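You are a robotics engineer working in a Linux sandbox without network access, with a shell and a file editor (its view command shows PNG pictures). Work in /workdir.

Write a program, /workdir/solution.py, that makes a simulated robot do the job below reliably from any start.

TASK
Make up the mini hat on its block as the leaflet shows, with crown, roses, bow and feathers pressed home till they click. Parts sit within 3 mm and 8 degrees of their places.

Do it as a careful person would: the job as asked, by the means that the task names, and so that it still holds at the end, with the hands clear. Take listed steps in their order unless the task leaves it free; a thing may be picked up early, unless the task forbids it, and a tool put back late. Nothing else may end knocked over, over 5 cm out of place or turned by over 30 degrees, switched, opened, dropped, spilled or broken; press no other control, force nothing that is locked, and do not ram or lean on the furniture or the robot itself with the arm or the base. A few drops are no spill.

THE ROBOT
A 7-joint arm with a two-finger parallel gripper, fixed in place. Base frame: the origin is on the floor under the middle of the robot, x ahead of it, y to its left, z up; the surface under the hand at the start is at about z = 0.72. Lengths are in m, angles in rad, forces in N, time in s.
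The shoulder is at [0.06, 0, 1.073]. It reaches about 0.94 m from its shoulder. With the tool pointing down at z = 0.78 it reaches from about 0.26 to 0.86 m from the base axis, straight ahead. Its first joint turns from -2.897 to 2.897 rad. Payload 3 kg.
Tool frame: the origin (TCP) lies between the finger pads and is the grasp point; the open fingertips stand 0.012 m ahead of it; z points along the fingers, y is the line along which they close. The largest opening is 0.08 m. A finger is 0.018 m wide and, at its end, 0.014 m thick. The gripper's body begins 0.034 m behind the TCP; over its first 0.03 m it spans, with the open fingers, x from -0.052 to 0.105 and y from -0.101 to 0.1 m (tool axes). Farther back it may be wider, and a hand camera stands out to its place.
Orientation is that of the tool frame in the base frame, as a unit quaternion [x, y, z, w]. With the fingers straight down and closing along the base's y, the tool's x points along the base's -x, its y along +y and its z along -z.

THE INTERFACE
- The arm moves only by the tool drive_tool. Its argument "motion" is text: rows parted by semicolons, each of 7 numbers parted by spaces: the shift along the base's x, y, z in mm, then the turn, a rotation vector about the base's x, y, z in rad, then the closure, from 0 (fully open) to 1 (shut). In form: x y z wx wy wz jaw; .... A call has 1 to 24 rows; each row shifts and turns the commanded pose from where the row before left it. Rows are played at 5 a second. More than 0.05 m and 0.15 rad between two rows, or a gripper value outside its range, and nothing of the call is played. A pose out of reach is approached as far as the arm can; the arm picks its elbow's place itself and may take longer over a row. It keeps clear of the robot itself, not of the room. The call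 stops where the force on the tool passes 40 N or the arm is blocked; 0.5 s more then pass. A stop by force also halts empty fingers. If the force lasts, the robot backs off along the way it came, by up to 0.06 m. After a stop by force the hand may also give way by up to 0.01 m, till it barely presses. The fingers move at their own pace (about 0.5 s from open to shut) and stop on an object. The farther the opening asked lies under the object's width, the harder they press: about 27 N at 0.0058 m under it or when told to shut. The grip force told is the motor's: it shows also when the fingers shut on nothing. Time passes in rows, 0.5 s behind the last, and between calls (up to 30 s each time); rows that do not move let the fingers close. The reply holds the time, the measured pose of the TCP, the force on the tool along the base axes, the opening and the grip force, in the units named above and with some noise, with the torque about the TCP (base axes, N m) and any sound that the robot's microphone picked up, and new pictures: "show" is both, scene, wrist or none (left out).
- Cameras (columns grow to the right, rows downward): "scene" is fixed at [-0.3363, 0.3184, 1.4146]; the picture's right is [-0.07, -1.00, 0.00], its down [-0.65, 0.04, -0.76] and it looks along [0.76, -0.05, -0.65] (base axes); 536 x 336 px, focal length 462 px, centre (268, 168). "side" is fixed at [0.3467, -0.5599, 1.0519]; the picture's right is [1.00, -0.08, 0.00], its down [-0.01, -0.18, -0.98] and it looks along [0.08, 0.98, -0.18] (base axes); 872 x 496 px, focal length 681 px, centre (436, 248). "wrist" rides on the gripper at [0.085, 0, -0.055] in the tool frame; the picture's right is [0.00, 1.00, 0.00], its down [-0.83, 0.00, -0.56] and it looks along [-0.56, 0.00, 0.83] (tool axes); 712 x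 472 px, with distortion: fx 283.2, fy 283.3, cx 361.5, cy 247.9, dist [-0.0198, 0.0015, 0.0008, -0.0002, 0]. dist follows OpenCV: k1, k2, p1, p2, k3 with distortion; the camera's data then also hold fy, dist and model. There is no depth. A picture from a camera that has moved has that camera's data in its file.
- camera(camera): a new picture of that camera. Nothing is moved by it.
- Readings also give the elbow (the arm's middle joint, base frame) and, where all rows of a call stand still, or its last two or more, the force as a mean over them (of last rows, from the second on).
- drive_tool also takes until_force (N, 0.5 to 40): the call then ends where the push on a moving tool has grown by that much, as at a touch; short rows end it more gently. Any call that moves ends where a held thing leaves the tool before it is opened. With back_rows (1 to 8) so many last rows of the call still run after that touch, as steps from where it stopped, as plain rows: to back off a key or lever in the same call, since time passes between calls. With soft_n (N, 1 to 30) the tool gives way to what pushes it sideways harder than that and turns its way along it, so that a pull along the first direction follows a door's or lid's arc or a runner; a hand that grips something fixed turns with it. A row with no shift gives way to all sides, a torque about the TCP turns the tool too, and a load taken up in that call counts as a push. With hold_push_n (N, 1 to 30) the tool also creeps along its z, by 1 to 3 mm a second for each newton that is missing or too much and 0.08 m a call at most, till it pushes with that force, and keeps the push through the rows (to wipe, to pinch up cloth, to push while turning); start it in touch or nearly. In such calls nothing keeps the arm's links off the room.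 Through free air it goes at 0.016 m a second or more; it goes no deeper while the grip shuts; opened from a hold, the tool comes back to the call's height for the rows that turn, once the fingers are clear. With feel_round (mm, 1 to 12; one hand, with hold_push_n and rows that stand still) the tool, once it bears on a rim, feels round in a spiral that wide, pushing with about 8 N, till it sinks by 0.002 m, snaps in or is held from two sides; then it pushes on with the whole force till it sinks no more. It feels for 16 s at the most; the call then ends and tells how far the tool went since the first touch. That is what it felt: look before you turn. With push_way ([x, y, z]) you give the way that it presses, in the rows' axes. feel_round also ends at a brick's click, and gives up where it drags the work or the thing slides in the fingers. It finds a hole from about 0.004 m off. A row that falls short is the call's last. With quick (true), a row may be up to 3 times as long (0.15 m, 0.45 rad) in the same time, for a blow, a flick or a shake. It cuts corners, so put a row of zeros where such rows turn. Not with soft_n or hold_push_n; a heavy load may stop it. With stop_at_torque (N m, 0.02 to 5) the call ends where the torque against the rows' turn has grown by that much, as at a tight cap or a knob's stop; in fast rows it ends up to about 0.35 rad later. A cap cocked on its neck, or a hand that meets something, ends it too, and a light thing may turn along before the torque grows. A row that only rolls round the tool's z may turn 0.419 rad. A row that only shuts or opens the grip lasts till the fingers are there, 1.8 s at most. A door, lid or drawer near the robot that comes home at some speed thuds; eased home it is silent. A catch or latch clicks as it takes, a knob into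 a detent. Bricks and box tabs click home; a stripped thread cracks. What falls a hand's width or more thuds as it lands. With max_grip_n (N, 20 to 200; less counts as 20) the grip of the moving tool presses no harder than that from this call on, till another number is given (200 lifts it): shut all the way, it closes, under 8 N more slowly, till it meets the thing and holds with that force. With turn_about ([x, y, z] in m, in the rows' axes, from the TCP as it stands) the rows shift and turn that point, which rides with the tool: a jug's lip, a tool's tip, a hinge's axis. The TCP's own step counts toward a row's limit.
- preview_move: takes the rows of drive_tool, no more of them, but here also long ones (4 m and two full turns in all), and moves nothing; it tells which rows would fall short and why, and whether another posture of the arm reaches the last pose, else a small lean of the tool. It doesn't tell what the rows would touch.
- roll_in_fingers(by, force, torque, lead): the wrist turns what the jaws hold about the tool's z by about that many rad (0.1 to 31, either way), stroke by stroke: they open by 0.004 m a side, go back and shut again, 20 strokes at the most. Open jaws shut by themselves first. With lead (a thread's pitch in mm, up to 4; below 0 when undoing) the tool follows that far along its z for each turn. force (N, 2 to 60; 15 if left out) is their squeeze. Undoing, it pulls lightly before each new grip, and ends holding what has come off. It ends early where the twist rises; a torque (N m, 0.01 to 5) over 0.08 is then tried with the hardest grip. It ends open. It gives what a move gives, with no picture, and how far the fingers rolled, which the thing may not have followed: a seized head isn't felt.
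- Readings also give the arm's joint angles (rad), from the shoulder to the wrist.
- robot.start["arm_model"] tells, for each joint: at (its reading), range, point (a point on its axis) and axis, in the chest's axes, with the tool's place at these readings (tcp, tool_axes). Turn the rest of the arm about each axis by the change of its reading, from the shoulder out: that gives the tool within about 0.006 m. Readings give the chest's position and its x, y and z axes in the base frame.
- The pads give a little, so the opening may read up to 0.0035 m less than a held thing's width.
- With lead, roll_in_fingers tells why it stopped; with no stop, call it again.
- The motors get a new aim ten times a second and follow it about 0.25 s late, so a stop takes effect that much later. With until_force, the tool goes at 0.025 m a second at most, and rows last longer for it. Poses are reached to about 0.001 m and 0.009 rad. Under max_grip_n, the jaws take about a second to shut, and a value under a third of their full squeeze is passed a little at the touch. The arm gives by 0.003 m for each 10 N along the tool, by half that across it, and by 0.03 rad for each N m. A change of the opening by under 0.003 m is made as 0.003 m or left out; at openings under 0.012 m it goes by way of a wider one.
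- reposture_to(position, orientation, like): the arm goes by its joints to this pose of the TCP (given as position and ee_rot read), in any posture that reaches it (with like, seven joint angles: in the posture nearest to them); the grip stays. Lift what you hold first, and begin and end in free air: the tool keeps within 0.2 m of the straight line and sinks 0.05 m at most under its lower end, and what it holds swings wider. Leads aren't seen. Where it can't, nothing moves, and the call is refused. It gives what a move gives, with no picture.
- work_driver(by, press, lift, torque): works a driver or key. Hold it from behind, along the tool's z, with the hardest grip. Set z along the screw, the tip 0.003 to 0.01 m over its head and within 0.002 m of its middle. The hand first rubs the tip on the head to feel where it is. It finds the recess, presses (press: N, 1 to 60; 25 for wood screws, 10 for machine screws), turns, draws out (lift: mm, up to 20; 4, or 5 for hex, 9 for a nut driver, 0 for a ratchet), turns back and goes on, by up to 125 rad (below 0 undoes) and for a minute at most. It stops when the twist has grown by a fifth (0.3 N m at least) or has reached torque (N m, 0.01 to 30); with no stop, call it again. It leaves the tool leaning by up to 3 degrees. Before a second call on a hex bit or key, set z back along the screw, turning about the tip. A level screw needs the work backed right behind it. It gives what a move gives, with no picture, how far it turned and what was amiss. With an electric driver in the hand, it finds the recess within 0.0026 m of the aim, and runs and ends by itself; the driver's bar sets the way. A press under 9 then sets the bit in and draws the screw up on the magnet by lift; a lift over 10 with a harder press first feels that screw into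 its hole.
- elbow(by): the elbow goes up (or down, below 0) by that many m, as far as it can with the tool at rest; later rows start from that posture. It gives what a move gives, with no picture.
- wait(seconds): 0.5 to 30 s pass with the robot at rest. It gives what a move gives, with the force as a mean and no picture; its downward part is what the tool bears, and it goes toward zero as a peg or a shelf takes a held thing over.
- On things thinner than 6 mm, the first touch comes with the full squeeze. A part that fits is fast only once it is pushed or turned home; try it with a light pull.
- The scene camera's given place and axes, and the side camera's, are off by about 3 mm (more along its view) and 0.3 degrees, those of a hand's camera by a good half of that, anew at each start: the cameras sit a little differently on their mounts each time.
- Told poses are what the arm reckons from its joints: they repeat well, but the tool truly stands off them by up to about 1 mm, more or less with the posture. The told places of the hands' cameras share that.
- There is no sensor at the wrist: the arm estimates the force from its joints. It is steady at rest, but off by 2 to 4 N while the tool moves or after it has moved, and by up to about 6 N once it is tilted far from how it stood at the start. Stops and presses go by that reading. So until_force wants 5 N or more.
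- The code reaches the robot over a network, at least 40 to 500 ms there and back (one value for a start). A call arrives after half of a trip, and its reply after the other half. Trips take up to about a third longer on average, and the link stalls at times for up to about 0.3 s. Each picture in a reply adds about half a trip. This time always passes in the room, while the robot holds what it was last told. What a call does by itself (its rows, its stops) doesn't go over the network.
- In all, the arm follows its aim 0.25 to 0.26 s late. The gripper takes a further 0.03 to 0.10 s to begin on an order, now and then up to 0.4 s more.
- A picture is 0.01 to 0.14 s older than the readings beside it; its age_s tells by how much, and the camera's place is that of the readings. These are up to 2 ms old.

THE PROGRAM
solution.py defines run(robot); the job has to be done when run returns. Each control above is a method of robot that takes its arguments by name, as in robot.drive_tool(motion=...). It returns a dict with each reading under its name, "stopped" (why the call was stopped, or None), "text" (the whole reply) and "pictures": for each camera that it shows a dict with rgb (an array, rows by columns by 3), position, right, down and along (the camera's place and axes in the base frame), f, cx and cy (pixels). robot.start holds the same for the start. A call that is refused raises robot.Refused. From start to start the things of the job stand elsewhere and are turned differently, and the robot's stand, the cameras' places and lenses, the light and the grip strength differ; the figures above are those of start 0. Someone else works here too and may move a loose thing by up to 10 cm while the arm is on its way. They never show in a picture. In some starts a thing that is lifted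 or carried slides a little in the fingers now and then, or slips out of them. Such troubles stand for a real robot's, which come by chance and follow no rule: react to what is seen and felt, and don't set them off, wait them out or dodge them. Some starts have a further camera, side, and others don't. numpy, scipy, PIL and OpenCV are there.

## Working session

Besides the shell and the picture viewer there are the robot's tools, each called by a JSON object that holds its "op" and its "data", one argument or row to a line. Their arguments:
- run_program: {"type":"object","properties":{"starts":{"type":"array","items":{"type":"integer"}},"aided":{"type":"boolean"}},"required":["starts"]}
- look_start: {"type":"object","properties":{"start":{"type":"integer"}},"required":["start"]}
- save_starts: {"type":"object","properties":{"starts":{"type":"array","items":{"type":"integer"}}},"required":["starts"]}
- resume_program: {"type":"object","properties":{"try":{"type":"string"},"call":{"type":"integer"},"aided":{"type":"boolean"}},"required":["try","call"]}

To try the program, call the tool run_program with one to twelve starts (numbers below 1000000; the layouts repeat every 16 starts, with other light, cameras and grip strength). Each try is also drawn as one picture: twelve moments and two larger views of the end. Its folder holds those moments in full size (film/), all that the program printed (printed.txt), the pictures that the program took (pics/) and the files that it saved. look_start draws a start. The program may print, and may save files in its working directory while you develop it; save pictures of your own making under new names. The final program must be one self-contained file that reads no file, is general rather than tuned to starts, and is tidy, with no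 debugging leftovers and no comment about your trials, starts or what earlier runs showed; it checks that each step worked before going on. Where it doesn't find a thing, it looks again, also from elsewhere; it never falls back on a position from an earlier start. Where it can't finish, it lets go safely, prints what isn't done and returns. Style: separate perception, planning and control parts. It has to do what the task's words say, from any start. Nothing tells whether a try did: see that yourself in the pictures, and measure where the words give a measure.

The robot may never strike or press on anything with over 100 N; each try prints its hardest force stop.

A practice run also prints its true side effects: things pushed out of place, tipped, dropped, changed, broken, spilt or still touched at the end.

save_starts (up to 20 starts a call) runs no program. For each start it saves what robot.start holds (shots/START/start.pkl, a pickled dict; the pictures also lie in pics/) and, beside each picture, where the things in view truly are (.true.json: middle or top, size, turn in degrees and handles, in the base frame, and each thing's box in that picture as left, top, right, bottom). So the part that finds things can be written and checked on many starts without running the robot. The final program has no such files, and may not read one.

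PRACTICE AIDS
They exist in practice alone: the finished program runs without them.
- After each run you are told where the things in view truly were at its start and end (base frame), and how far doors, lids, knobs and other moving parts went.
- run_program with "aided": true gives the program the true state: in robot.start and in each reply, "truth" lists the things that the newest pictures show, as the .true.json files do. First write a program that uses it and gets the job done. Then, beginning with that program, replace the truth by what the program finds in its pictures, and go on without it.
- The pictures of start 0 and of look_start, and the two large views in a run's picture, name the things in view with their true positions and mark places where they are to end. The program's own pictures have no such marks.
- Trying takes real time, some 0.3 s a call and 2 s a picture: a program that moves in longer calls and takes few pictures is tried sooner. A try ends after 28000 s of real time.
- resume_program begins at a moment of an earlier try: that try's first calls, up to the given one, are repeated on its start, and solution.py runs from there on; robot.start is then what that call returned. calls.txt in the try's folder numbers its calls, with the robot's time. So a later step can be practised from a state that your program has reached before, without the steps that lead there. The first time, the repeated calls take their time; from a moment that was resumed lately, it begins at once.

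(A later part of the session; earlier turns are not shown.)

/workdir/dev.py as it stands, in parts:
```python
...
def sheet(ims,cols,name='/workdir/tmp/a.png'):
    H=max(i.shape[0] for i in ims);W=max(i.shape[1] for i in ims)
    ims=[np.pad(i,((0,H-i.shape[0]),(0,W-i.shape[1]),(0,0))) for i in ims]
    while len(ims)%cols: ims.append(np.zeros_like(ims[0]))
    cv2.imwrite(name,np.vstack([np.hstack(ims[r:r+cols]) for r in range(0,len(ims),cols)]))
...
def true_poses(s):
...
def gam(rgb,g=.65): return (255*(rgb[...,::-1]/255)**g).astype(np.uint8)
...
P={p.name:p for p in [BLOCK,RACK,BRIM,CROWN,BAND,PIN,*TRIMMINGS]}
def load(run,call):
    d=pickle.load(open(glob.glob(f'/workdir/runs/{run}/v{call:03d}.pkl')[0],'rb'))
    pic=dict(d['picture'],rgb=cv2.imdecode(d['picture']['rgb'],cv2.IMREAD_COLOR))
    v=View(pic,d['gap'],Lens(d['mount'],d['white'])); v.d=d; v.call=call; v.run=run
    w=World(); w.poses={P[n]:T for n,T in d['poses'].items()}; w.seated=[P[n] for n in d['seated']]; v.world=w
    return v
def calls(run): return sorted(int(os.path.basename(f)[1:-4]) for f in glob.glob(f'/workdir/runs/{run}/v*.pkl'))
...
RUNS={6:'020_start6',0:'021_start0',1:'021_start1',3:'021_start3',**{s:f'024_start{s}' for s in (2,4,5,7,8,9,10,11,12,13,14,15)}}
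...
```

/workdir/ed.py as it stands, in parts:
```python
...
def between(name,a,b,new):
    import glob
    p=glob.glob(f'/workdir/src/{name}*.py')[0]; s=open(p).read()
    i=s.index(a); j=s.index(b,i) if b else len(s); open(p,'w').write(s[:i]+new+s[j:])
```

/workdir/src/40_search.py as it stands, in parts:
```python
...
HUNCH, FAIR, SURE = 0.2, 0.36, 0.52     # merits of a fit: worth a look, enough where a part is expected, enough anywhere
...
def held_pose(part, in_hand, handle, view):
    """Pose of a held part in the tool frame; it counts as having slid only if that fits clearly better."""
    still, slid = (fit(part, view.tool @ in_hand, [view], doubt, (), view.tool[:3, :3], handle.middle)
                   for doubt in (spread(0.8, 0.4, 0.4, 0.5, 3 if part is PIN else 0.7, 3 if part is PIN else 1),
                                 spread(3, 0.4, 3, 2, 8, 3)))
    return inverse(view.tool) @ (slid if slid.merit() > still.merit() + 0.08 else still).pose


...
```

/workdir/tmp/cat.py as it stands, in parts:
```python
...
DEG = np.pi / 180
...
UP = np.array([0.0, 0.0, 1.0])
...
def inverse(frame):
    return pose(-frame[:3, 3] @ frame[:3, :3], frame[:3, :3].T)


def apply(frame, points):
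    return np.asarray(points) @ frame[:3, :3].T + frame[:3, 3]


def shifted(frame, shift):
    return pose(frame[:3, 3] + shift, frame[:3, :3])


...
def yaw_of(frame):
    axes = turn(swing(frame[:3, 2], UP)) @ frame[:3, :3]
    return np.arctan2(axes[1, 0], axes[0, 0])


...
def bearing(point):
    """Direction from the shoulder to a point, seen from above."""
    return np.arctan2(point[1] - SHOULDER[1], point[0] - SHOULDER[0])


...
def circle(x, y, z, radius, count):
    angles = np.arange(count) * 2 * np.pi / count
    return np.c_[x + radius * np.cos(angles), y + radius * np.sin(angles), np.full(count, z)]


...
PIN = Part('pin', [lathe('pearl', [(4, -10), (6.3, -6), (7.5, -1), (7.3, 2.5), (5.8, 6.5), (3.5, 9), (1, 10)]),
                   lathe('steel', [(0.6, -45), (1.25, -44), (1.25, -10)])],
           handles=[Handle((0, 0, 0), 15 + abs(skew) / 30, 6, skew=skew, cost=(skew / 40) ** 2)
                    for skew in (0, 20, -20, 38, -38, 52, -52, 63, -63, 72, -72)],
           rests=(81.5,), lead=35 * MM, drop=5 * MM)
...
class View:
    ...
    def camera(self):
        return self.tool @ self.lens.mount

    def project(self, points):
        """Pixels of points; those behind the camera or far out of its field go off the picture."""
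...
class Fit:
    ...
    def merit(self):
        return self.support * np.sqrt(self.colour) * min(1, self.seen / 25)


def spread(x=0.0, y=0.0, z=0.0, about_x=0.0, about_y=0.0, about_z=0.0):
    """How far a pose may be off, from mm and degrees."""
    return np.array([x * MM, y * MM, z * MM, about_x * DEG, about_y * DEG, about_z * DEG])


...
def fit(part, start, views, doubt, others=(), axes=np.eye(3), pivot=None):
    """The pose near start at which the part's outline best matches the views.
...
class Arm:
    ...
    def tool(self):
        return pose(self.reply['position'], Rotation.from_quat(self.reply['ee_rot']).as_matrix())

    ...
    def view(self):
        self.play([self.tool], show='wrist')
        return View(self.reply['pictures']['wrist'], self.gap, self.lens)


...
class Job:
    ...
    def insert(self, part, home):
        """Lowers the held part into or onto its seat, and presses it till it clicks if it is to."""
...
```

```bash
cd /workdir && cat src/70_job.py src/z_trace.py
```

```text
# ======================================================================================
# The job
# ======================================================================================

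ORDER = [BRIM, CROWN, BAND, *ROSES, BOW, *FEATHERS, PIN]


class Job:
    def __init__(self, robot):
        self.arm, self.world = Arm(robot), World()
        scene = robot.start['pictures']['scene']
        self.middle = scene['position'] + scene['along'] * (TABLE_Z - scene['position'][2]) / scene['along'][2]
        self.held = None        # the part in the fingers
        self.handle = None
        self.in_hand = None     # its pose in the tool frame
        self.origin = None      # where it was taken from
        self.banned = []        # tool poses that didn't work

    def work(self):
        self.survey()
        if pin_gets_shut_in(self.world):
            self.attempt(self.stage, PIN)
        for part in ORDER:
            self.attempt(self.mount, part)
        self.withdraw()

    def attempt(self, step, part):
        """Repeats a step, from wherever the part has got to, till it has worked."""
        for _ in range(7):
            try:
                self.free_hand()
                return step(part)
            except Trouble as trouble:
                print(f'{part.name}: {trouble}')
        raise Hopeless(f'gave up on the {part.name}')

    def stand_down(self):
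        """Leaves things safe when the job can't be finished."""
        with suppress(Trouble, self.arm.robot.Refused):
            if self.arm.holds:
                self.set_down(self.origin)
        with suppress(Trouble, self.arm.robot.Refused):
            if self.held:
                self.release()
            self.withdraw()

    # ---- Moving about ----

    def space(self, part=None):
        return Space(self.world, part or self.held, self.banned)

    def travel(self, goal, gap=None):
        """Goes up, across and down; on the way across the fingers go to the gap."""
        boxes = [hand_boxes(self.arm.gap), hand_boxes(gap or self.arm.gap)]
        if self.held:
            boxes += [bounds(apply(self.in_hand, piece.corners)) for piece in self.held.pieces]
        up, over = self.space().route(self.arm.tool, goal, np.vstack(boxes))
        if not near(self.arm.tool, up, 2 * MM, np.inf):
            self.arm.move(up, 0.03)
        if gap:
            self.arm.set_gap(gap)
        self.arm.move(over, 0.03 if self.held else 0.045)
        if not near(over, goal, MM, np.inf):
            self.arm.move(goal, 0.02)

    def rise(self, height):
        self.arm.move(shifted(self.arm.tool, UP * height), 0.015)

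    def withdraw(self):
        self.rise(max(0.0, min(0.1, SURVEY_Z - self.arm.tool[2, 3])))

    def straighten(self):
        if abs(self.arm.elbow_drift()) > 0.3:
            self.withdraw()
            self.arm.straighten()

    # ---- Looking ----

    def survey(self):
        """Looks the table over from two arcs, and closely at the rack and at doubtful finds."""
        arm, world, views = self.arm, self.world, []
        arm.move(shifted(arm.tool, UP * max(0.0, SURVEY_Z - arm.tool[2, 3])))
        for tool in survey_stations(self.middle, arm.tool):
            self.straighten()
            if arm.reaches([tool]):
                arm.move(tool, 0.045)
                views.append(arm.view())
        world.map_table(views, self.middle)
        if RACK in world.poses:
            close_views = self.look_round(apply(world.poses[RACK], RACK.middle), 4)
            world.confirm(RACK, close_views)
            views += close_views
        world.add_small_parts(views, self.middle)
        for part in list(world.hunches):
            if not self.look_for(part, [world.hunches.pop(part)], 2):
                world.poses.pop(part, None)
        for part in (CROWN, BAND, PIN):
            if part not in world.poses:
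                self.look_for(part, blind_spots(world, views), 2)

    def look_round(self, target, count, part=None):
        views = []
        self.straighten()
        for tool in self.space(part).viewpoints(target):
            if len(views) < count and self.arm.reaches([tool]):
                with suppress(Trouble):
                    self.travel(tool)
                    views.append(self.arm.view())
        return views

    def look_for(self, part, places, count):
        """Looks at one place after the other, and straight at a doubtful find, till the part is found."""
        def found_at(place):
            views = self.look_round(place, count, part)
            return bool(views) and self.world.find_again(part, views, place)

        hunches = self.world.hunches
        for place in places:
            hunches.pop(part, None)
            if found_at(place) or part in hunches and found_at(hunches.pop(part)):
                return True
        return False

    def find(self, part):
        """Looks for a part that isn't where it was thought to be, from more and more places."""
        poses = self.world.poses
        if self.look_for(part, [apply(poses[thing], thing.middle) for thing in (part, RACK, BLOCK) if thing in poses], 3):
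            return
        self.survey()
        if part not in self.world.poses and not self.look_for(part, search_places(self.middle), 2):
            raise Hopeless(f'the {part.name} is nowhere to be seen')

    # ---- Handling ----

    def plan(self, part, goals, seating):
        """The best transfer that the arm can follow; None if there is none."""
        self.straighten()
        for _ in range(12):
            transfer = best_transfer(part, self.world.poses[part], goals, self.space(part), seating)
            if transfer is None:
                return None
            grasp, release = self.world.poses[part] @ transfer.grip, transfer.goal @ transfer.grip
            way = [shifted(tool, UP * rise) for tool in (grasp, release) for rise in (0.1, 0, 0.1)]
            if self.arm.reaches(way):
                return transfer
            self.banned.append(release if self.arm.reaches(way[:3]) else grasp)
        return None

    def take(self, part, transfer):
        """Picks a part up; False if a close look shows that it lies elsewhere than was planned for."""
        arm, world, handle = self.arm, self.world, transfer.handle
        planned = world.poses[part]
        self.travel(shifted(planned @ transfer.grip, UP * HOVER), open_gap(handle))
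        if not world.confirm(part, [arm.view()]):
            self.find(part)
            if not near(planned, world.poses[part], 3 * MM, 8 * DEG):
                return False
            self.travel(shifted(planned @ transfer.grip, UP * HOVER), open_gap(handle))
        grasp = world.poses[part] @ transfer.grip
        if not near(planned, world.poses[part], 8 * MM, 12 * DEG) or np.isinf(self.space(part).cost(grasp, open_gap(handle))):
            return False
        arm.move(shifted(grasp, UP * (HOVER - 0.01)))
        touched = arm.lower(shifted(grasp, UP * 4 * MM), 7, 4 * MM) or arm.lower(grasp, 7, MM)
        if touched and not near(arm.tool, grasp, 2.5 * MM, np.inf):
            self.banned.append(grasp)
            self.rise(HOVER)
            raise Trouble('the fingers met something on the way down')
        self.held, self.handle, self.origin = part, handle, world.poses[part]
        self.in_hand = inverse(arm.tool) @ self.origin
        self.in_hand[1, 3] -= apply(self.in_hand, handle.middle)[1]
        if not arm.close(handle.width):
            raise Trouble('the fingers missed it')
        self.rise(0.03)
        self.check_hold(arm.view())
        return True

    def check_hold(self, view):
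        self.in_hand = held_pose(self.held, self.in_hand, self.handle, view)
        self.world.poses[self.held] = view.tool @ self.in_hand

    def release(self):
        arm, part, tool = self.arm, self.held, self.arm.tool
        self.world.poses[part], self.held = tool @ self.in_hand, None
        arm.open(max(open_gap(self.handle) if part is CROWN else release_gap(self.handle), arm.gap + 4 * MM))
        if part is CROWN and abs((inverse(tool) @ arm.tool)[1, 3]) > 2 * MM:
            # The hand is drawn aside: a pad clings, and is stripped off downward.
            arm.lower(shifted(arm.tool, -UP * 0.011), 30)
        self.rise(HOVER)

    def set_down(self, goal):
        tool = goal @ inverse(self.in_hand)
        if not near(self.arm.tool, tool, 3 * MM, 5 * DEG):
            self.travel(shifted(tool, UP * 0.025))
            if self.held in TRIMMINGS and tilt_of(goal) < 20 * DEG:
                tool = shifted(tool, self.find_hole(shifted(tool, UP * self.held.lead)))
            self.arm.lower(tool, 6, 3 * MM)
        self.release()

    def free_hand(self):
        """After a trouble: what the hand still holds goes back to where it came from, what it lost is looked for."""
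        part = self.held
        if self.arm.holds:
            self.set_down(self.origin)
        elif part:
            self.release()
            self.find(part)

    def stage(self, part):
        """Lays a part down where it can be taken up the right way for its seat."""
        for _ in range(4):
            if part not in self.world.poses:
                self.find(part)
            transfer = self.plan(part, staging_goals(part, self.world, self.banned), False)
            if transfer is None:
                self.banned.clear()
                self.find(part)
                raise Trouble('the hand has no way to take it')
            if self.take(part, transfer):
                self.set_down(transfer.goal)
                if not self.world.confirm(part, [self.arm.view()]):
                    self.find(part)
                return
        raise Trouble('it keeps turning up elsewhere')

    def mount(self, part):
        for _ in range(6):
            for thing in (seat_of(part)[0], part):
                if thing not in self.world.poses:
                    self.find(thing)
            transfer = self.plan(part, seat_goals(part, self.world), True)
            if transfer is None:
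                self.stage(part)
            elif self.take(part, transfer):
                self.put_on(part)
                self.release()
                return self.check_seat(part)
        raise Trouble('it keeps turning up elsewhere')

    def check_seat(self, part):
        world = self.world
        if not world.confirm_seated(part, [self.arm.view()]):
            if not world.confirm_seated(part, self.look_round(apply(world.poses[part], part.middle), 3, part)):
                raise Trouble('it does not sit in its place')

    def put_on(self, part):
        """Brings the held part home, with a fresh look after each miss."""
        for _ in range(3):
            seat = self.line_up(part)
            try:
                return self.insert(part, seat @ inverse(self.in_hand))
            except Missed as miss:
                print(f'{part.name}: {miss}')
                self.rise(max(0.0, (seat - self.arm.tool @ self.in_hand)[2, 3] + part.lead + 0.016))
        raise Trouble('it does not go home')

    def line_up(self, part):
        """Brings the held part over its seat and sights both; gives the pose that the part is to reach."""
        base = seat_of(part)[0]
        for _ in range(4):
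            goal, _ = best_goal(self.space(), self.handle, inverse(self.in_hand), seat_goals(part, self.world))
            if goal is None:
                raise Trouble('it cannot reach its seat as it is held')
            seat, tool = inverse(self.world.poses[base]) @ goal, goal @ inverse(self.in_hand)
            peek = -38 * MM * unit(tool[:3, 0] * (1, 1, 0)) * (part is BRIM)
            self.travel(shifted(tool, UP * (part.lead + 0.016) + peek))
            view = self.arm.view()
            self.check_hold(view)
            if not self.world.confirm(base, [view]):
                self.set_down(self.origin)
                self.find(base)
                raise Trouble('the hat has been moved')
            goal = self.world.poses[base] @ seat
            if near(goal @ inverse(self.in_hand), tool, 4 * MM, 5 * DEG):
                return goal
        raise Trouble('it keeps sliding in the fingers')

    def insert(self, part, home):
        """Lowers the held part into or onto its seat, and presses it till it clicks if it is to."""
        arm = self.arm
        arm.clicked = False
        if part is PIN or part in TRIMMINGS:
            home = shifted(home, self.find_hole(shifted(home, UP * (part.lead - part.drop))))
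        else:
            arm.move(shifted(home, UP * (part.lead + 6 * MM)))
        if not arm.clicked:
            arm.lower(shifted(home, -UP * MM), 7, 3 * MM)
        if arm.tool[2, 3] > home[2, 3] + 2.5 * MM and part is not PIN and not arm.clicked:
            arm.work_in()
        for force in (8, 15, 22, 30):
            if part.clicks and not arm.clicked:
                arm.lower(shifted(arm.tool, -UP * (4 + 0.4 * force) * MM), force)
        if part.clicks and not arm.clicked:
            raise Missed('it did not click')

    def find_hole(self, mouth):
        """Probes about a tool pose that should have the tip at a hole's mouth; gives the shift at which it has."""
        arm, misses = self.arm, []
        for _ in range(12):
            tool = shifted(mouth, next_probe(mouth, misses))
            arm.lower(shifted(tool, UP * ((arm.tool - tool)[2, 3] - (4 if misses else 10) * MM)), 5, 4 * MM)
            arm.lower(shifted(tool, -UP * 6.5 * MM), 5, 1.5 * MM)
            shift = (arm.tool - mouth)[:3, 3]
            if arm.clicked or shift[2] < -4 * MM:
                return shift * (1, 1, 0)
            misses.append(shift)
            self.rise(8 * MM)
        raise Missed('its tip did not find the hole')


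def run(robot):
    job = Job(robot)
    try:
        job.work()
        print('The hat is made up.')
    except (Trouble, Hopeless, robot.Refused) as trouble:
        job.stand_down()
        print(f'Stopped: {trouble}. Not done:', ', '.join(part.name for part in ORDER if part not in job.world.seated))


# ---- development trace ----
import pickle as _pk, time as _tm, json as _js
_log = open('log.txt', 'w')
def _say(*a): print(*a, file=_log, flush=True)
def _p(T): return '[%.1f %.1f %.1f y%.1f t%.1f]' % (*T[:3, 3] * 1000, yaw_of(T) / DEG, tilt_of(T) / DEG)
def _t(T):
    y, l = tool_angles(T); return '[%.1f %.1f %.1f y%.0f l%.0f]' % (*T[:3, 3] * 1000, (y - bearing(T[:3, 3])) / DEG, np.linalg.norm(l) / DEG)
_state = dict(calls=0, views=0, job=None, depth=0)
class _Robot:
    def __init__(s, r): s._r = r; s.start = r.start; s.Refused = r.Refused
    def __getattr__(s, name):
        f = getattr(s._r, name)
        def call(**k):
            _state['calls'] += 1
            try: r = f(**k)
            except s.Refused as e: _say('   REFUSED', name, str(e)[:200]); raise
            if r.get('t', 0) > 1150: raise SystemError('dev cap')
            if name == 'preview_move':
                if 'would fall short' in r: _say('   #%d preview short: %s' % (_state['calls'], str(r['would fall short'])[:140]))
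                return r
            ex = {a: b for a, b in r.items() if not a.startswith(('joints allow', 'stopped in', 'mean')) and a not in ('t', 'position', 'ee_rot', 'ft_force', 'ft_torque', 'finger_gap', 'finger_force', 'joint angles', 'elbow', 'chest position', 'chest axes', 'stopped', 'text', 'pictures', 'truth')}
            st = r.get('stopped') or ''
            _say('   #%d %.0fs' % (_state['calls'], r['t']), _t(pose(r['position'], Rotation.from_quat(r['ee_rot']).as_matrix())), 'F', r['ft_force'], 'g%.1f' % (r['finger_gap'] * 1000), 'q%.2f' % r['joint angles'][2], name if name != 'drive_tool' else '',
                 {a: b for a, b in k.items() if a not in ('motion', 'position', 'orientation', 'like')} or '', 'UF' if 'as much as was asked' in st else 'STOP ' + st[:150] if st else '', str(ex)[:250] if ex else '')
            if r.get('pictures'): _state['truth'] = r.get('truth')
            return r
        return call
_NAMES = dict(block='hat block', rack='trimmings block', brim='brim', crown='crown', band='band', pin='hatpin', bow='bow')
def _truth(part, T):
    key = _NAMES.get(part.name, part.name.split()[-1]); c = apply(T, part.middle)
    L = [t for t in _state.get('truth') or [] if key in t['name']]
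    if not L: return ''
    t = min(L, key=lambda t: np.linalg.norm(t['centre'] - c)); e = (c - t['centre']) * 1000
    return 'err(%.1f %.1f %.1f) true y%.0f t%.0f' % (*e, t['yaw'], t['tilt'])
def _wrap(cls, name, show=None):
    f = getattr(cls, name)
    def g(s, *a, **k):
        if not show: _say('>', name, *[x.name for x in a if isinstance(x, Part)])
        t0 = _tm.process_time(); r = f(s, *a, **k)
        if show: _say(' ', name, show(s, r, *a, **k), '(%.1fs)' % (_tm.process_time() - t0))
        return r
    setattr(cls, name, g)
for _n in ('survey', 'find', 'take', 'release', 'set_down', 'stage', 'mount', 'line_up', 'insert', 'withdraw'): _wrap(Job, _n)
_wrap(Job, 'plan', lambda s, r, part, goals, seating: r and '%s cost %.1f h%s grip %s at %s to %s' % (part.name, r.cost, (r.handle.middle * 1000).round(), (apply(inverse(r.grip), r.handle.middle) * 1000).round(), _t(s.world.poses[part] @ r.grip), _t(r.goal @ r.grip)))
_wrap(World, 'search', lambda s, r, part, *a: '%s %s m%.2f' % (part.name, _p(r.pose), r.merit()))
_fit, _fits = fit, []
def fit(*a, **k):
    r = _fit(*a, **k); _fits[:] = _fits[-1:] + [r]; return r
def _m(f): return 'm%.2f(s%.2f c%.2f n%d)' % (f.merit(), f.support, f.colour, f.seen)
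_wrap(Job, 'find_hole', lambda s, r, *a: str((r * 1000).round(1)))
_wrap(World, 'confirm', lambda s, r, part, *a: '%s %s %s %s %s' % (part.name, r, _p(_fits[-1].pose), _m(_fits[-1]), _truth(part, _fits[-1].pose)))
_wrap(World, 'confirm_seated', lambda s, r, part, *a: '%s %s %s off %s %s %s' % (part.name, r, _p(_fits[-1].pose), ((_fits[-1].pose - s.poses[seat_of(part)[0]] @ seat_of(part)[1])[:3, 3] * 1000).round(1), _m(_fits[-1]), _truth(part, _fits[-1].pose)))
_held_pose = held_pose
def held_pose(part, in_hand, handle, view):
    r = _held_pose(part, in_hand, handle, view)
    _say('  held', part.name, *['%s d%s r%s;' % (_m(f), (apply(inverse(view.tool) @ f.pose, handle.middle) - apply(in_hand, handle.middle)).round(4) * 1000, (rotvec((inverse(view.tool) @ f.pose)[:3, :3] @ in_hand[:3, :3].T) / DEG).round(1)) for f in _fits], _truth(part, view.tool @ r))
    return r
_view = Arm.view
def _logged_view(s):
    v = _view(s); j = _state['job']; _state['views'] += 1
    d = dict(picture=s.reply['pictures']['wrist'], gap=s.gap, mount=s.lens.mount, white=s.lens.white, call=_state['calls'], truth=_state.get('truth'),
             poses={p.name: T for p, T in j.world.poses.items()}, seated=[p.name for p in j.world.seated], held=j.held and j.held.name, in_hand=j.in_hand,
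             handle=j.held and [h is j.handle for h in j.held.handles].index(True))
    d['picture'] = dict(d['picture'], rgb=cv2.imencode('.png', d['picture']['rgb'])[1])
    _pk.dump(d, open('v%03d.pkl' % _state['calls'], 'wb'))
    return v
Arm.view = _logged_view
_init = Job.__init__
def _logged_init(s, robot): _init(s, robot); _state['job'] = s
Job.__init__ = _logged_init
_run = run
def run(robot):
    import builtins, traceback
    globals()['print'] = lambda *a, **k: builtins.print(*a, **k) if k else (builtins.print(*a), _say('!!', *a))
    try: _run(_Robot(robot))
    except Exception: _say(traceback.format_exc()); raise
    finally:
        j = _state['job']; _pk.dump(dict(raised=j.world.raised, clutter=j.world.clutter, poses={p.name: T for p, T in j.world.poses.items()}), open('world.pkl', 'wb'))
        _say('END cpu %.0fs views %d calls %d' % (_tm.process_time(), _state['views'], _state['calls']))
```

```bash
cd /workdir && ls runs | tail -8 && cat sh.py && cat dev.py && python sh.py 033_start46 "> mount crown" 30
```

```text
031_start20
032_start20
033_start36
033_start37
033_start42
033_start43
033_start46
033_start47
import sys,re,glob
# sh.py run "start marker" n [nth] [a]: compact log; moves without events are hidden unless a is given
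L=open(glob.glob(f'/workdir/runs/{sys.argv[1]}')[0]+'/log.txt').read().split('\n')
k=int(sys.argv[4]) if len(sys.argv)>4 else 0
i=[j for j,l in enumerate(L) if l.strip().startswith(sys.argv[2])][k]; n=0
for l in L[i:]:
    l=re.sub(r",? ?'stops so far': '[^']*'",'',l).replace('{}','').replace("{'show': 'wrist'}",'V').replace("'until_force': ",'uf'); l=re.sub(r' +',' ',l).rstrip()
    if l.startswith(' #'):
        if len(sys.argv)<6 and not re.search("UF|STOP|heard|feel|short",l): 
            if ' V' in l: print('  ',l.split(' F ')[0])
            continue
        l=re.sub(r' q\S+','',l)
    print(l[:200]); n+=1
    if n>=int(sys.argv[3]): break
"""development helpers: loads the concatenated sources as a module"""
import glob,json,pickle,sys,time,types,os
import numpy as np, cv2
np.set_printoptions(precision=2,suppress=True,linewidth=170)
_src=''.join(open(f).read() for f in sorted(glob.glob('/workdir/src/[0-9]*.py')))
open('/workdir/tmp/cat.py','w').write(_src)
exec(compile(_src,'/workdir/tmp/cat.py','exec'))
def sheet(ims,cols,name='/workdir/tmp/a.png'):
    H=max(i.shape[0] for i in ims);W=max(i.shape[1] for i in ims)
    ims=[np.pad(i,((0,H-i.shape[0]),(0,W-i.shape[1]),(0,0))) for i in ims]
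    while len(ims)%cols: ims.append(np.zeros_like(ims[0]))
    cv2.imwrite(name,np.vstack([np.hstack(ims[r:r+cols]) for r in range(0,len(ims),cols)]))
def raw_truth(s):
    th={}
    for f in glob.glob(f'/workdir/shots/{s}/pics/*.true.json'):
        for t in json.load(open(f))['things']: th[(t['name'],tuple(t['centre']))]=t
    return list(th.values())
def true_poses(s):
    T=raw_truth(s%16); out={}
    for t in T:
        c=np.array(t['centre']); y=t['yaw']*DEG; n=t['name']
        for k,nm in (('block','hat block'),('brim','straw hat brim'),('crown','straw hat crown'),('band','hat band')):
            if n==nm: out[k]=upright([c[0],c[1],.72],y)
        if n=='pearl hatpin':
            a=heading(y+np.pi/2); out['pin']=pose([*(c-a*.0175)[:2],.7275],turn(UP*(y-np.pi/2))@turn([0,82*DEG,0]))
        if n=='hat bow':
            F=upright([c[0],c[1],.764],y); F=F@pose([-.03,.03,0]); out['rack']=shifted(F,-UP*.044)
            for k,(x,yy) in {'red rose':(30,-90),'yellow rose':(-30,-90),'pink rose':(-30,-30),'bow':(30,-30),'left feather':(-30,90),'right feather':(30,90)}.items(): out[k]=F@pose([x*MM,yy*MM,0])
    return out
def survey_data(s):
    return pickle.load(open(glob.glob(f'/workdir/runs/01[56]_start{s}/survey.pkl')[0],'rb'))
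def gam(rgb,g=.65): return (255*(rgb[...,::-1]/255)**g).astype(np.uint8)
def overlay(view,uv,k=3,box=None,pad=15,cols=None):
    x0,y0,x1,y1=box if box else (max(0,int(uv[:,0].min()-pad)),max(0,int(uv[:,1].min()-pad)),int(uv[:,0].max()+pad),int(uv[:,1].max()+pad))
    im=cv2.resize(gam(view.rgb[y0:y1,x0:x1]),None,fx=k,fy=k,interpolation=cv2.INTER_CUBIC)
    for i,p in enumerate(uv): cv2.circle(im,tuple(np.round(((p-[x0,y0])+.5)*k-.5).astype(int)),1,(0,255,0) if cols is None else cols[i],-1)
    return im
P={p.name:p for p in [BLOCK,RACK,BRIM,CROWN,BAND,PIN,*TRIMMINGS]}
def load(run,call):
    d=pickle.load(open(glob.glob(f'/workdir/runs/{run}/v{call:03d}.pkl')[0],'rb'))
    pic=dict(d['picture'],rgb=cv2.imdecode(d['picture']['rgb'],cv2.IMREAD_COLOR))
    v=View(pic,d['gap'],Lens(d['mount'],d['white'])); v.d=d; v.call=call; v.run=run
    w=World(); w.poses={P[n]:T for n,T in d['poses'].items()}; w.seated=[P[n] for n in d['seated']]; v.world=w
    return v
def calls(run): return sorted(int(os.path.basename(f)[1:-4]) for f in glob.glob(f'/workdir/runs/{run}/v*.pkl'))
def crop(v,part,T,size=330,others=(),dots=True,pad=12,g=.65):
    uv=v.project(apply(T,part.corners)); c=(uv.min(0)+uv.max(0))/2; h=np.ptp(uv,axis=0).max()/2+pad; k=size/(2*h)
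    M=np.array([[k,0,-(c[0]-h)*k],[0,k,-(c[1]-h)*k]]); im=cv2.warpAffine(gam(v.rgb,g),M,(size,size),flags=cv2.INTER_CUBIC)
    if dots:
        for p in v.project(outline(part,T,v,others)[0]): cv2.circle(im,tuple(map(int,np.round(M@[*p,1]))),1,(0,255,0),-1)
    cv2.putText(im,'%s %d'%(v.run[-3:],v.call),(2,12),0,.4,(0,0,255)); return im
RUNS={6:'020_start6',0:'021_start0',1:'021_start1',3:'021_start3',**{s:f'024_start{s}' for s in (2,4,5,7,8,9,10,11,12,13,14,15)}}
def survey_views(run):
    vs=[]
    for c in calls(run)[:18]:
        vs.append(load(run,c))
    return vs
def desc(T): y,l=tool_angles(T); return 'r%.2f y%d t%d'%(np.linalg.norm((T[:3,3]-SHOULDER)[:2]),(y-bearing(T[:3,3]))/DEG,np.linalg.norm(l)/DEG)
def world_of(s):
    W=pickle.load(open(f'/workdir/tmp/w{s}.pkl','rb')); w=World(); w.raised=W['raised']; w.poses={P[n]:T for n,T in true_poses(s).items()}; w.clutter=clutter_of(w.raised,w.skins())
    w.on_table=[p for k in (BLOCK,BRIM,CROWN,BAND,RACK) for p in apply(w.poses[k],k.corners)]
    return w
> mount crown
 plan crown cost 1.4 h[ 0. 0. 31.] grip [0. 0. 0.] at [731.9 394.9 751.0 y15 l18] to [580.9 367.1 782.5 y90 l18] (0.4s)
> take crown
    #90 173s [731.9 394.2 799.8 y15 l18]
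 confirm crown True [731.6 395.0 720.3 y0.0 t0.0] m0.91(s0.91 c0.99 n116) err(-0.4 0.0 0.3) true y149 t0 (0.1s)
    #96 183s [731.7 394.9 780.9 y15 l18]
 held crown m0.18(s0.22 c0.66 n89) d[-0.2 -0. -0.1] r[ 0.1 0. -0.1]; m0.24(s0.29 c0.70 n90) d[-0.2 -0.1 2.6] r[-0.1 2.1 -0.1]; err(-0.2 -0.3 24.2) true y147 t0
> line_up crown
    #100 191s [581.4 366.9 823.9 y90 l18]
 held crown m0.30(s0.39 c0.60 n90) d[-0.4 -0.1 0. ] r[-0. -0.1 0. ]; m0.32(s0.41 c0.64 n91) d[ 0.3 -0. 3.2] r[-0.1 0. -0.2]; err(-0.2 0.3 24.1) true y-133 t1
 confirm brim True [581.1 367.0 748.1 y-99.9 t0.2] m0.51(s0.61 c0.70 n354) err(0.1 -1.0 0.3) true y-100 t0 (0.2s)
> insert crown
 #102 194s [581.7 366.4 806.1 y90 l18] F [0.0, -0.2, 0.6] g48.3 {uf7} UF {'heard': 'snap'}
> release
    #105 198s [581.1 365.7 856.4 y90 l18]
 confirm_seated crown True [581.6 366.5 752.4 y80.1 t0.3] off [0. 0. 0.9] m0.78(s0.78 c1.00 n115) err(-0.5 -0.4 0.4) true y-133 t0 (0.1s)
> mount band
> withdraw
 plan band cost 1.4 h[0. 0. 7.] grip [0. 0. 8.] at [521.7 527.1 735.0 y11 l0] to [581.6 366.6 767.1 y45 l0] (1.7s)
> take band
    #112 211s [521.3 526.3 785.1 y11 l0]
 confirm band True [521.4 526.8 720.0 y0.0 t0.0] m0.82(s0.82 c0.99 n249) err(-0.6 -0.2 0.7) true y48 t0 (0.2s)
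    #118 221s [520.7 526.5 764.9 y11 l0]
 held band m0.68(s0.72 c0.89 n260) d[-0.6 -0. -0.1] r[ 0.1 0.2 -0. ]; m0.69(s0.73 c0.90 n261) d[-0.4 -0. -0.7] r[ 0.2 -0.5 0.4]; err(-0.2 -0.1 0.1) true y49 t0
> line_up band
    #122 227s [582.1 365.0 828.4 y45 l0]
 held band m0.63(s0.71 c0.79 n261) d[-0.1 0. 0.1] r[-0. -0. 0.]; m0.64(s0.72 c0.80 n262) d[-0.2 0. 0.2] r[-0. -0.1 0.5]; err(0.2 -0.2 0.1) true y69 t0
 confirm brim True [581.7 366.1 748.3 y-100.1 t0.2] m0.59(s0.68 c0.76 n313) err(-0.4 -1.0 0.5) true y-100 t0 (0.2s)
> insert band
> release
    #127 237s [580.9 365.3 815.4 y45 l0]
 confirm_seated band True [581.3 366.6 751.9 y20.2 t0.2] off [-0.4 0.5 -0.4] m0.64(s0.80 c0.64 n141) err(-0.7 -0.4 -0.5) true y69 t0 (0.2s)
> mount red rose
 plan red rose cost 0.5 h[ 0. 0. 11.] grip [0. 0. 6.] at [647.2 92.9 781.2 y108 l0] to [577.1 418.0 779.4 y26 l0] (0.9s)
> take red rose
    #131 243s [647.4 93.1 832.1 y108 l0]
 confirm red rose True [646.8 93.6 764.2 y-47.7 t0.0] m0.46(s0.49 c0.88 n57) err(-0.2 0.6 0.2) true y-48 t0 (0.1s)
    #137 253s [647.7 92.1 811.2 y108 l0]
 held red rose m0.73(s0.87 c0.72 n62) d[ 0. 0.1 -0.1] r[-0.1 -0.2 -0. ]; m0.74(s0.87 c0.72 n60) d[-0.1 0.1 -0. ] r[-0.2 -0.7 -0.1]; err(-0.7 -1.1 0.2) true y-48 t0
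> line_up red rose
```

```bash
cd /workdir && cat tmp/sl.py && cat tmp/p7.py && cat tmp/p5.py && cat src/t_dev.py
```

```text
import re,glob,sys,numpy as np
for f in sum((sorted(glob.glob(f'runs/{p}*/log.txt')) for p in sys.argv[1:]),[]):
    for l in open(f):
        m=re.match(r'  held (.*?) m([\d.]+).*?; m([\d.]+)\S* \S+ \S+ d\[(.*?)\] r\[(.*?)\];(.*)',l)
        if m and float(m[3])>float(m[2])+.08 and (np.abs(np.array(m[4].split(),float)).max()>1.5 or np.abs(np.array(m[5].split(),float)).max()>5) or 'slipped' in l or (m and max(float(m[2]),float(m[3]))<.3): print(f[5:-8],*(m.groups() if m else [l.strip()]))
import sys; sys.path.insert(0,'.')
from dev import *
from scipy.optimize import differential_evolution
for s in map(int,sys.argv[1].split(',')):
    w=with_hat_made(world_of(s)); sp=Space(w,PIN); T=w.poses[PIN]; c=T[:3,3]
    k=np.linalg.norm(sp.points-c,axis=1)<.3; sp.points=sp.points[k]; sp.margins=sp.margins[k]; own=apply(T,PIN.skin)
    pa=np.arctan2(T[1,2],T[0,2])
    for off in (0,):
        def mk(x):
            A=tool_axes(pa+x[0],[x[1],x[2],0]); return pose(c-A@(x[3:6]*MM),A),min(.08,max(.029,.026*np.tan(np.arcsin(abs(A[:,1]@T[:3,2])))))
        def f(x,show=False):
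            tool,gap=mk(x); B=hand_boxes(gap)
            if not np.isfinite(strain(tool)): return 100
            sk=abs(tool[:3,1]@T[:3,2])
            if sk>np.sin(73*DEG): return 100
            cl=np.minimum(sp.clearances(tool,B),heights_over_table(B,tool)); cl=np.minimum(cl,box_distances(B,apply(inverse(tool),own)).min(1)+np.array([1]*4+[9]*5)*MM)
            pen=(box_distances(B,apply(inverse(tool),sp.points))==0).sum() if cl.min()<=0 else 0
            if show: print(s,off,desc(tool),'skew %.0f'%(np.arcsin(sk)/DEG),x[3:].round(1),(cl*1000).round(1))
            return -(cl*1000+np.array([2]*4+[0]*5)).min()+pen*.01
        r=differential_evolution(f,[(-3.2,3.2),(-.6,.6),(-.6,.6),(-.01,.01),(-off-.01,off+.01),(0,8)],maxiter=60,popsize=15,seed=1,polish=False,tol=0); f(r.x,True)
import sys; sys.path.insert(0,'.')
from dev import *
for s in map(int,sys.argv[1].split(',')):
    w=world_of(s); line='%2d'%s; t0=time.time(); extra=''
    for part in (BRIM,CROWN,BAND,*TRIMMINGS,PIN):
        if part in (BRIM,ROSES[0],FEATHERS[0],PIN):
            sp=Space(w,PIN); st=w.poses[PIN]; pl=best_transfer(PIN,st,[(st,0)],sp,False); line+=' %4.1f'%pl.cost+('s' if pl.handle.skew else ' ') if pl else '  --  '
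        sp=Space(w,part); seats=seat_goals(part,w); st=w.poses[part]
        pl=best_transfer(part,st,seats,sp,True)
        if pl is None: extra+=' NO '+part.name
        elif pl.cost>2.5: extra+=' [%s c%.1f %s > %s]'%(part.name,pl.cost,desc(st@pl.grip),desc(pl.goal@pl.grip))
        w.poses[part]=pl.goal if pl else seats[0][0]
    print(line,extra,'%.0fs'%(time.time()-t0),flush=True)
import pickle
class Dev:
    def __init__(s, robot):
        s.r=robot; s.last=robot.start; s.aim=s.tool; s.jaw=0.0 if robot.start['finger_gap']>.078 else (1.0 if robot.start['finger_force']>5 else 1-robot.start['finger_gap']/.08); s.log=open('log.txt','w'); s.S=[]
    @property
    def tool(s): return pose(s.last['position'],Rotation.from_quat(s.last['ee_rot']).as_matrix())
    def say(s,*a): print(*a,file=s.log,flush=True)
    def rows(s,poses,tag='',**k):
        out=[];a=s.aim
        for p in poses:
            out.append(' '.join('%.5f'%v for v in [*(p[:3,3]-a[:3,3])*1000,*rotvec(p[:3,:3]@a[:3,:3].T),s.jaw])); a=p
        s.aim=a
        while out:
            s.last=s.r.drive_tool(motion=';'.join(out[:24]),**k); out=out[24:]
            if s.last['stopped']: break
        if s.last['stopped'] or 'hold_push_n' in k or 'soft_n' in k: s.aim=s.tool
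        r=s.last
        ex={k:v for k,v in r.items() if not k.startswith(('joints allow','stopped in','mean')) and k not in('t','position','ee_rot','ft_force','ft_torque','finger_gap','finger_force','joint angles','elbow','chest position','chest axes','stopped','text','pictures','truth')}
        s.say(tag,'t',r['t'],'p',r['position'],'F',r['ft_force'],'T',r['ft_torque'],'gap',r['finger_gap'],r['finger_force'],'q',r['joint angles'],(r['stopped'] or '')[:150].replace('the force on the tool changed by as much as was asked; the commanded pose now lies on the row\'s line, as far along as the tool got','UF'),ex or '')
        return r
    def go(s,T,step=.045,tag='',hold=0,**k): return s.rows(glide(s.aim,T,step)+[T]*hold,tag,**k)
    def by(s,d,step=.045,tag='',**k): return s.go(shifted(s.aim,np.array(d,float)),step,tag,**k)
    def grip(s,w,tag='grip',**k): s.jaw=float(np.clip(1-w/.08,0,1)); return s.rows([s.aim]*2,tag,**k)
    def pic(s,name,truth=False):
        r=s.r.camera(camera='wrist'); s.S.append((name,r['pictures']['wrist'],s.last['position'],s.last['ee_rot'],s.last['finger_gap'],r.get('truth')))
        pickle.dump(s.S,open('close.pkl','wb'))
    def truth(s,*names):
        T=s.r.camera(camera='scene').get('truth',[])+s.r.camera(camera='wrist').get('truth',[])
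        T=list({(t['name'],tuple(t['centre'])):t for t in T}.values())
        for t in T:
            if any(n in t['name'] for n in names): s.say('   truth',t['name'],t['centre'],t['yaw'],t['tilt'])
        return T
    def over(s,T,z=.9,tag='over'):
        s.by([0,0,max(0,z-s.aim[2,3])],tag='up'); U=T.copy(); U[2,3]=z; s.go(U,tag=tag)
```

```bash
cd /workdir && python sh.py 033_start46 "> take crown" 16 0 a; python - <<'E'
from dev import *
ims=[]
for c in (90,96,100):
    v=load('033_start46',c); ims.append(gam(v.rgb)[::1,::1][60:472,150:580])
sheet(ims,3)
E
python tmp/sl.py 02 03
```

```text
> take crown
 #88 171s [732.5 395.6 818.3 y15 l18] F [-0.3, 2.7, 0.7] g65.1
 #89 172s [732.1 394.4 800.3 y15 l18] F [0.9, 0.7, 2.5] g65.1
 #90 173s [731.9 394.2 799.8 y15 l18] F [0.9, 0.4, 1.8] g65.1 V
 confirm crown True [731.6 395.0 720.3 y0.0 t0.0] m0.91(s0.91 c0.99 n116) err(-0.4 0.0 0.3) true y149 t0 (0.1s)
 #91 174s [731.1 394.8 791.4 y14 l18] F [0.0, 0.0, 0.2] g65.1
 #92 177s [731.5 395.5 755.7 y15 l18] F [-0.8, 0.6, 1.5] g65.1 {uf7}
 #93 179s [731.9 394.6 750.4 y15 l18] F [-0.5, 1.3, 0.6] g65.1 {uf7}
 #94 180s [731.8 394.8 750.6 y15 l18] F [-1.3, 1.4, 0.7] g49.8
 #95 182s [731.7 394.9 781.0 y15 l18] F [-0.5, 1.3, 1.6] g48.2
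 #96 183s [731.7 394.9 780.9 y15 l18] F [-0.5, 1.4, 1.6] g48.2 V
 held crown m0.18(s0.22 c0.66 n89) d[-0.2 -0. -0.1] r[ 0.1 0. -0.1]; m0.24(s0.29 c0.70 n90) d[-0.2 -0.1 2.6] r[-0.1 2.1 -0.1]; err(-0.2 -0.3 24.2) true y147 t0
> line_up crown
 #97 185s [731.4 394.7 843.6 y15 l18] F [-0.2, 1.7, 0.3] g48.2
 #98 188s [580.9 367.5 844.0 y90 l18] F [2.1, 2.4, 2.1] g48.3
 #99 190s [581.6 366.7 824.7 y90 l18] F [0.0, 0.8, 1.3] g48.3
021_start0 brim 0.20 0.56 0.2 0.  3.7 -0.3  0.5  0.1  err(0.5 -1.1 0.0) true y-101 t0
021_start0 !! bow: it slipped out of the fingers
021_start0 bow 0.51 0.78 -1.6 -0.4  0.1  0.2 -3.8  1.3  err(0.1 0.1 -0.9) true y-47 t0
021_start2 red rose 0.38 0.64 -2.2 -0.   0.2 -3.2 -0.5 -0.1  err(-0.4 0.5 -1.1) true y-50 t4
021_start3 bow 0.59 0.86 -0.9 -0.4  0.3  0.4 -6.2  1.7  err(-1.0 2.9 -0.7) true y-42 t0
021_start3 pin 0.25 0.21 2.7 0.2 4.3 -0.3 -4.5  4.5  err(3.3 -2.8 -0.8) true y126 t88
024_start10 bow 0.66 0.83 -1.6 -0.1  1.2  0.  -2.7 -0.4  err(0.8 -0.0 -1.4) true y-161 t1
024_start5 pin 0.45 0.54 -1.8  0.  -0.6  0.2 -3.9 -0.5  err(1.4 -1.2 0.7) true y-21 t83
026_start24 pin 0.59 0.71 -2.6  0.   1.6 -0.2 -0.8  0.3  err(-1.3 1.3 -2.3) true y-149 t82
026_start29 bow 0.73 0.82 -1.6 -0.1  1.2  0.1 -2.  -0.1  err(0.9 0.0 -1.0) true y171 t0
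026_start29 pin 0.16 0.39 1.8 0.1 1.7  -1.8 -13.4   5.9  err(6.1 3.5 -4.5) true y-175 t85
033_start36 bow 0.63 0.82 -0.7  0.4  1.8 -0.4 -1.7 -1.8  err(-1.0 -0.2 -2.0) true y-41 t0
033_start37 bow 0.73 0.88 -1.4 -0.3  1.6  0.  -0.3  2.5  err(0.2 0.5 -1.7) true y118 t2
033_start42 brim 0.21 0.53 0.1 0.1 4.2 -0.3 -0.5  2.9  err(0.4 -0.3 0.4) true y17 t1
033_start46 crown 0.18 0.24 -0.2 -0.1  2.6 -0.1  2.1 -0.1  err(-0.2 -0.3 24.2) true y147 t0
```

View /workdir/tmp/a.png

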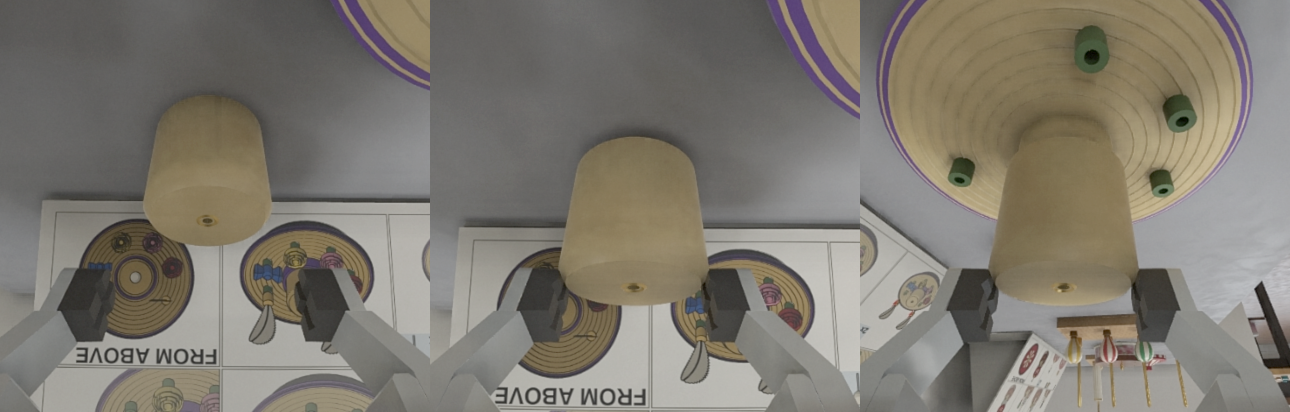

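```bash
cd /workdir && cat ed.py && python - <<'E'
from ed import *
between('src/40_search.py','def held_pose(','class World:','''def held_pose(part, in_hand, handle, view):
    """Pose of a held part in the tool frame; it counts as having slid only if that fits clearly better."""
    def fitted(sunk, doubt):
        return fit(part, shifted(view.tool @ in_hand, -UP * sunk), [view], doubt, (), view.tool[:3, :3], handle.middle)

    play = 3 if part is PIN else 0.8
    best = fitted(0, spread(0.8, 0.4, 0.4, 0.5, play, play))
    for sunk in np.arange(0, part.corners[:, 2].max() - handle.middle[2] + 0.014, 0.007):
        if sunk == 0 or best.merit() < SURE:
            slid = fitted(sunk, spread(3, 0.4, 3, 2, 8, 3))
            if slid.merit() > max(best.merit() + 0.08, SURE * (sunk > 0)):
                best = slid
    return inverse(view.tool) @ best.pose


''')
E
sed -n '/^def held_pose/,/^class World/p' src/40_search.py | head -20
python - <<'E'
import sys; sys.path.insert(0,'/workdir')
from dev import *
import glob,os
# all held views: how far the new held_pose moves
n=0
for run in sorted(glob.glob('runs/033*')+glob.glob('runs/026*')):
    run=os.path.basename(run)
    for c in calls(run):
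        v=load(run,c)
        if v.d['held']:
            part=P[v.d['held']]; h=part.handles[v.d['handle']]; t=time.time()
            r=held_pose(part,v.d['in_hand'],h,v); d=(apply(r,h.middle)-apply(v.d['in_hand'],h.middle))*1000; n+=1
            if np.abs(d).max()>3: print(run,c,part.name,d,'%.1fs'%(time.time()-t))
print(n)
E
```

```text
def sub(name,*pairs):
    import glob
    p=glob.glob(f'/workdir/src/{name}*.py')[0]; s=open(p).read()
    for a,b in zip(pairs[::2],pairs[1::2]):
        assert s.count(a)==1,(s.count(a),a); s=s.replace(a,b)
    open(p,'w').write(s)
def between(name,a,b,new):
    import glob
    p=glob.glob(f'/workdir/src/{name}*.py')[0]; s=open(p).read()
    i=s.index(a); j=s.index(b,i) if b else len(s); open(p,'w').write(s[:i]+new+s[j:])
def held_pose(part, in_hand, handle, view):
    """Pose of a held part in the tool frame; it counts as having slid only if that fits clearly better."""
    still, slid = (fit(part, view.tool @ in_hand, [view], doubt, (), view.tool[:3, :3], handle.middle)
                   for doubt in (spread(0.8, 0.4, 0.4, 0.5, 3 if part is PIN else 0.7, 3 if part is PIN else 1),
                                 spread(3, 0.4, 3, 2, 8, 3)))
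    return inverse(view.tool) @ (slid if slid.merit() > still.merit() + 0.08 else still).pose


class World:
026_start29 581 pin [2.85 0.13 4.32] 0.0s
033_start42 75 brim [0.11 0.07 4.24] 0.1s
229Traceback (most recent call last):
  File "<stdin>", line 2, in <module>
  File "/workdir/ed.py", line 9, in between
    p=glob.glob(f'/workdir/src/{name}*.py')[0]; s=open(p).read()
      ~~~~~~~~~~~~~~~~~~~~~~~~~~~~~~~~~~~~~^^^
IndexError: list index out of range
```

{"op": "look_start", "data": {
  "start": 9
}}

```text
t: 0.0
position: [-0.2304, 0.5104, 0.9776]
ee_rot: [0.0, 1.0, 0.0, 0.0]
ft_force: [0.0, 0.0, 0.0]
ft_torque: [0.0, 0.0, 0.0]
finger_gap: 0.08
finger_force: 0.0
joint angles: [2.274, 0.223, -0.194, 2.035, 0.056, 0.887, 2.051]
elbow: [-0.0241, 0.124, 1.3632]
chest position: [-0.0001, -0.0001, 1.0728]
chest axes: [[1.0, 0.0, 0.0], [0.0, 1.0, 0.0], [0.0, 0.0, 1.0]]
pictures: runs/034_start9/pics/000_scene.png, runs/034_start9/pics/000_wrist.png, runs/034_start9/pics/000_side.png
```

```bash
cd /workdir && python - <<'E'
from ed import *
between('40','def held_pose(','class World:','''def held_pose(part, in_hand, handle, view):
    """Pose of a held part in the tool frame; it counts as having slid only if that fits clearly better."""
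    def fitted(sunk, doubt):
        return fit(part, shifted(view.tool @ in_hand, -UP * sunk), [view], doubt, (), view.tool[:3, :3], handle.middle)

    play = 3 if part is PIN else 0.8
    best = fitted(0, spread(0.8, 0.4, 0.4, 0.5, play, play))
    for sunk in np.arange(0, part.corners[:, 2].max() - handle.middle[2] + 0.014, 0.007):
        if sunk == 0 or best.merit() < SURE:
            slid = fitted(sunk, spread(3, 0.4, 3, 2, 8, 3))
            if slid.merit() > max(best.merit() + 0.08, SURE * (sunk > 0)):
                best = slid
    return inverse(view.tool) @ best.pose


''')
E
cat > tmp/hp.py <<'E'
import sys; sys.path.insert(0,'/workdir')
from dev import *
import glob,os
n=0
for run in sum((sorted(glob.glob(f'runs/{p}*')) for p in sys.argv[1:]),[]):
    run=os.path.basename(run)
    for c in calls(run):
        v=load(run,c)
        if v.d['held']:
            part=P[v.d['held']]; h=part.handles[v.d['handle']]; t=time.time()
            r=held_pose(part,v.d['in_hand'],h,v); d=(apply(r,h.middle)-apply(v.d['in_hand'],h.middle))*1000; n+=1
            if np.abs(d).max()>3: print(run,c,part.name,d,'%.1fs'%(time.time()-t))
print(n)
E
python tmp/hp.py 033 026; python - <<'E'
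import sys; sys.path.insert(0,'/workdir')
from dev import *
a=cv2.imread('runs/034_start9/pics/000_scene.png'); 
T=true_poses(9)
for k in ('pin','rack','block','brim','crown','band'): print(k,T[k][:3,3],round(yaw_of(T[k])/DEG))
print('pin axis',T['pin'][:3,2], 'bearing',bearing(T['pin'][:3,3])/DEG)
run=RUNS[9]; best=[]
for c in calls(run)[:22]:
    v=load(run,c); uv=v.project(T['pin'][:3,3]); 
    if 20<uv[0]<690 and 20<uv[1]<330: best.append((np.linalg.norm(v.camera[:3,3]-T['pin'][:3,3]),c))
best.sort(); ims=[]
for d,c in best[:4:2]:
    v=load(run,c); im=gam(v.rgb).copy(); cv2.circle(im,tuple(map(int,v.project(T['pin'][:3,3]))),14,(0,0,255),1); ims.append(im[:400])
sheet(ims,2)
E
```

```text
033_start42 75 brim [0.11 0.07 4.24] 0.2s
033_start46 96 crown [ 7.02 -0.08 22.31] 0.1s
033_start46 100 crown [ 7.08 -0.1  22.53] 0.1s
033_start46 158 pink rose [-4.12 -0.06  2.18] 0.1s
026_start29 581 pin [2.85 0.13 4.32] 0.1s
229
pin [0.35 0.79 0.73] -24
rack [0.34 0.61 0.72] 13
block [0.09 0.65 0.72] -180
brim [-0.1   0.62  0.72] -28
crown [0.21 0.56 0.72] 66
band [0.1  0.53 0.72] 131
pin axis [ 0.9  -0.4   0.14] bearing 69.60151309124394
```

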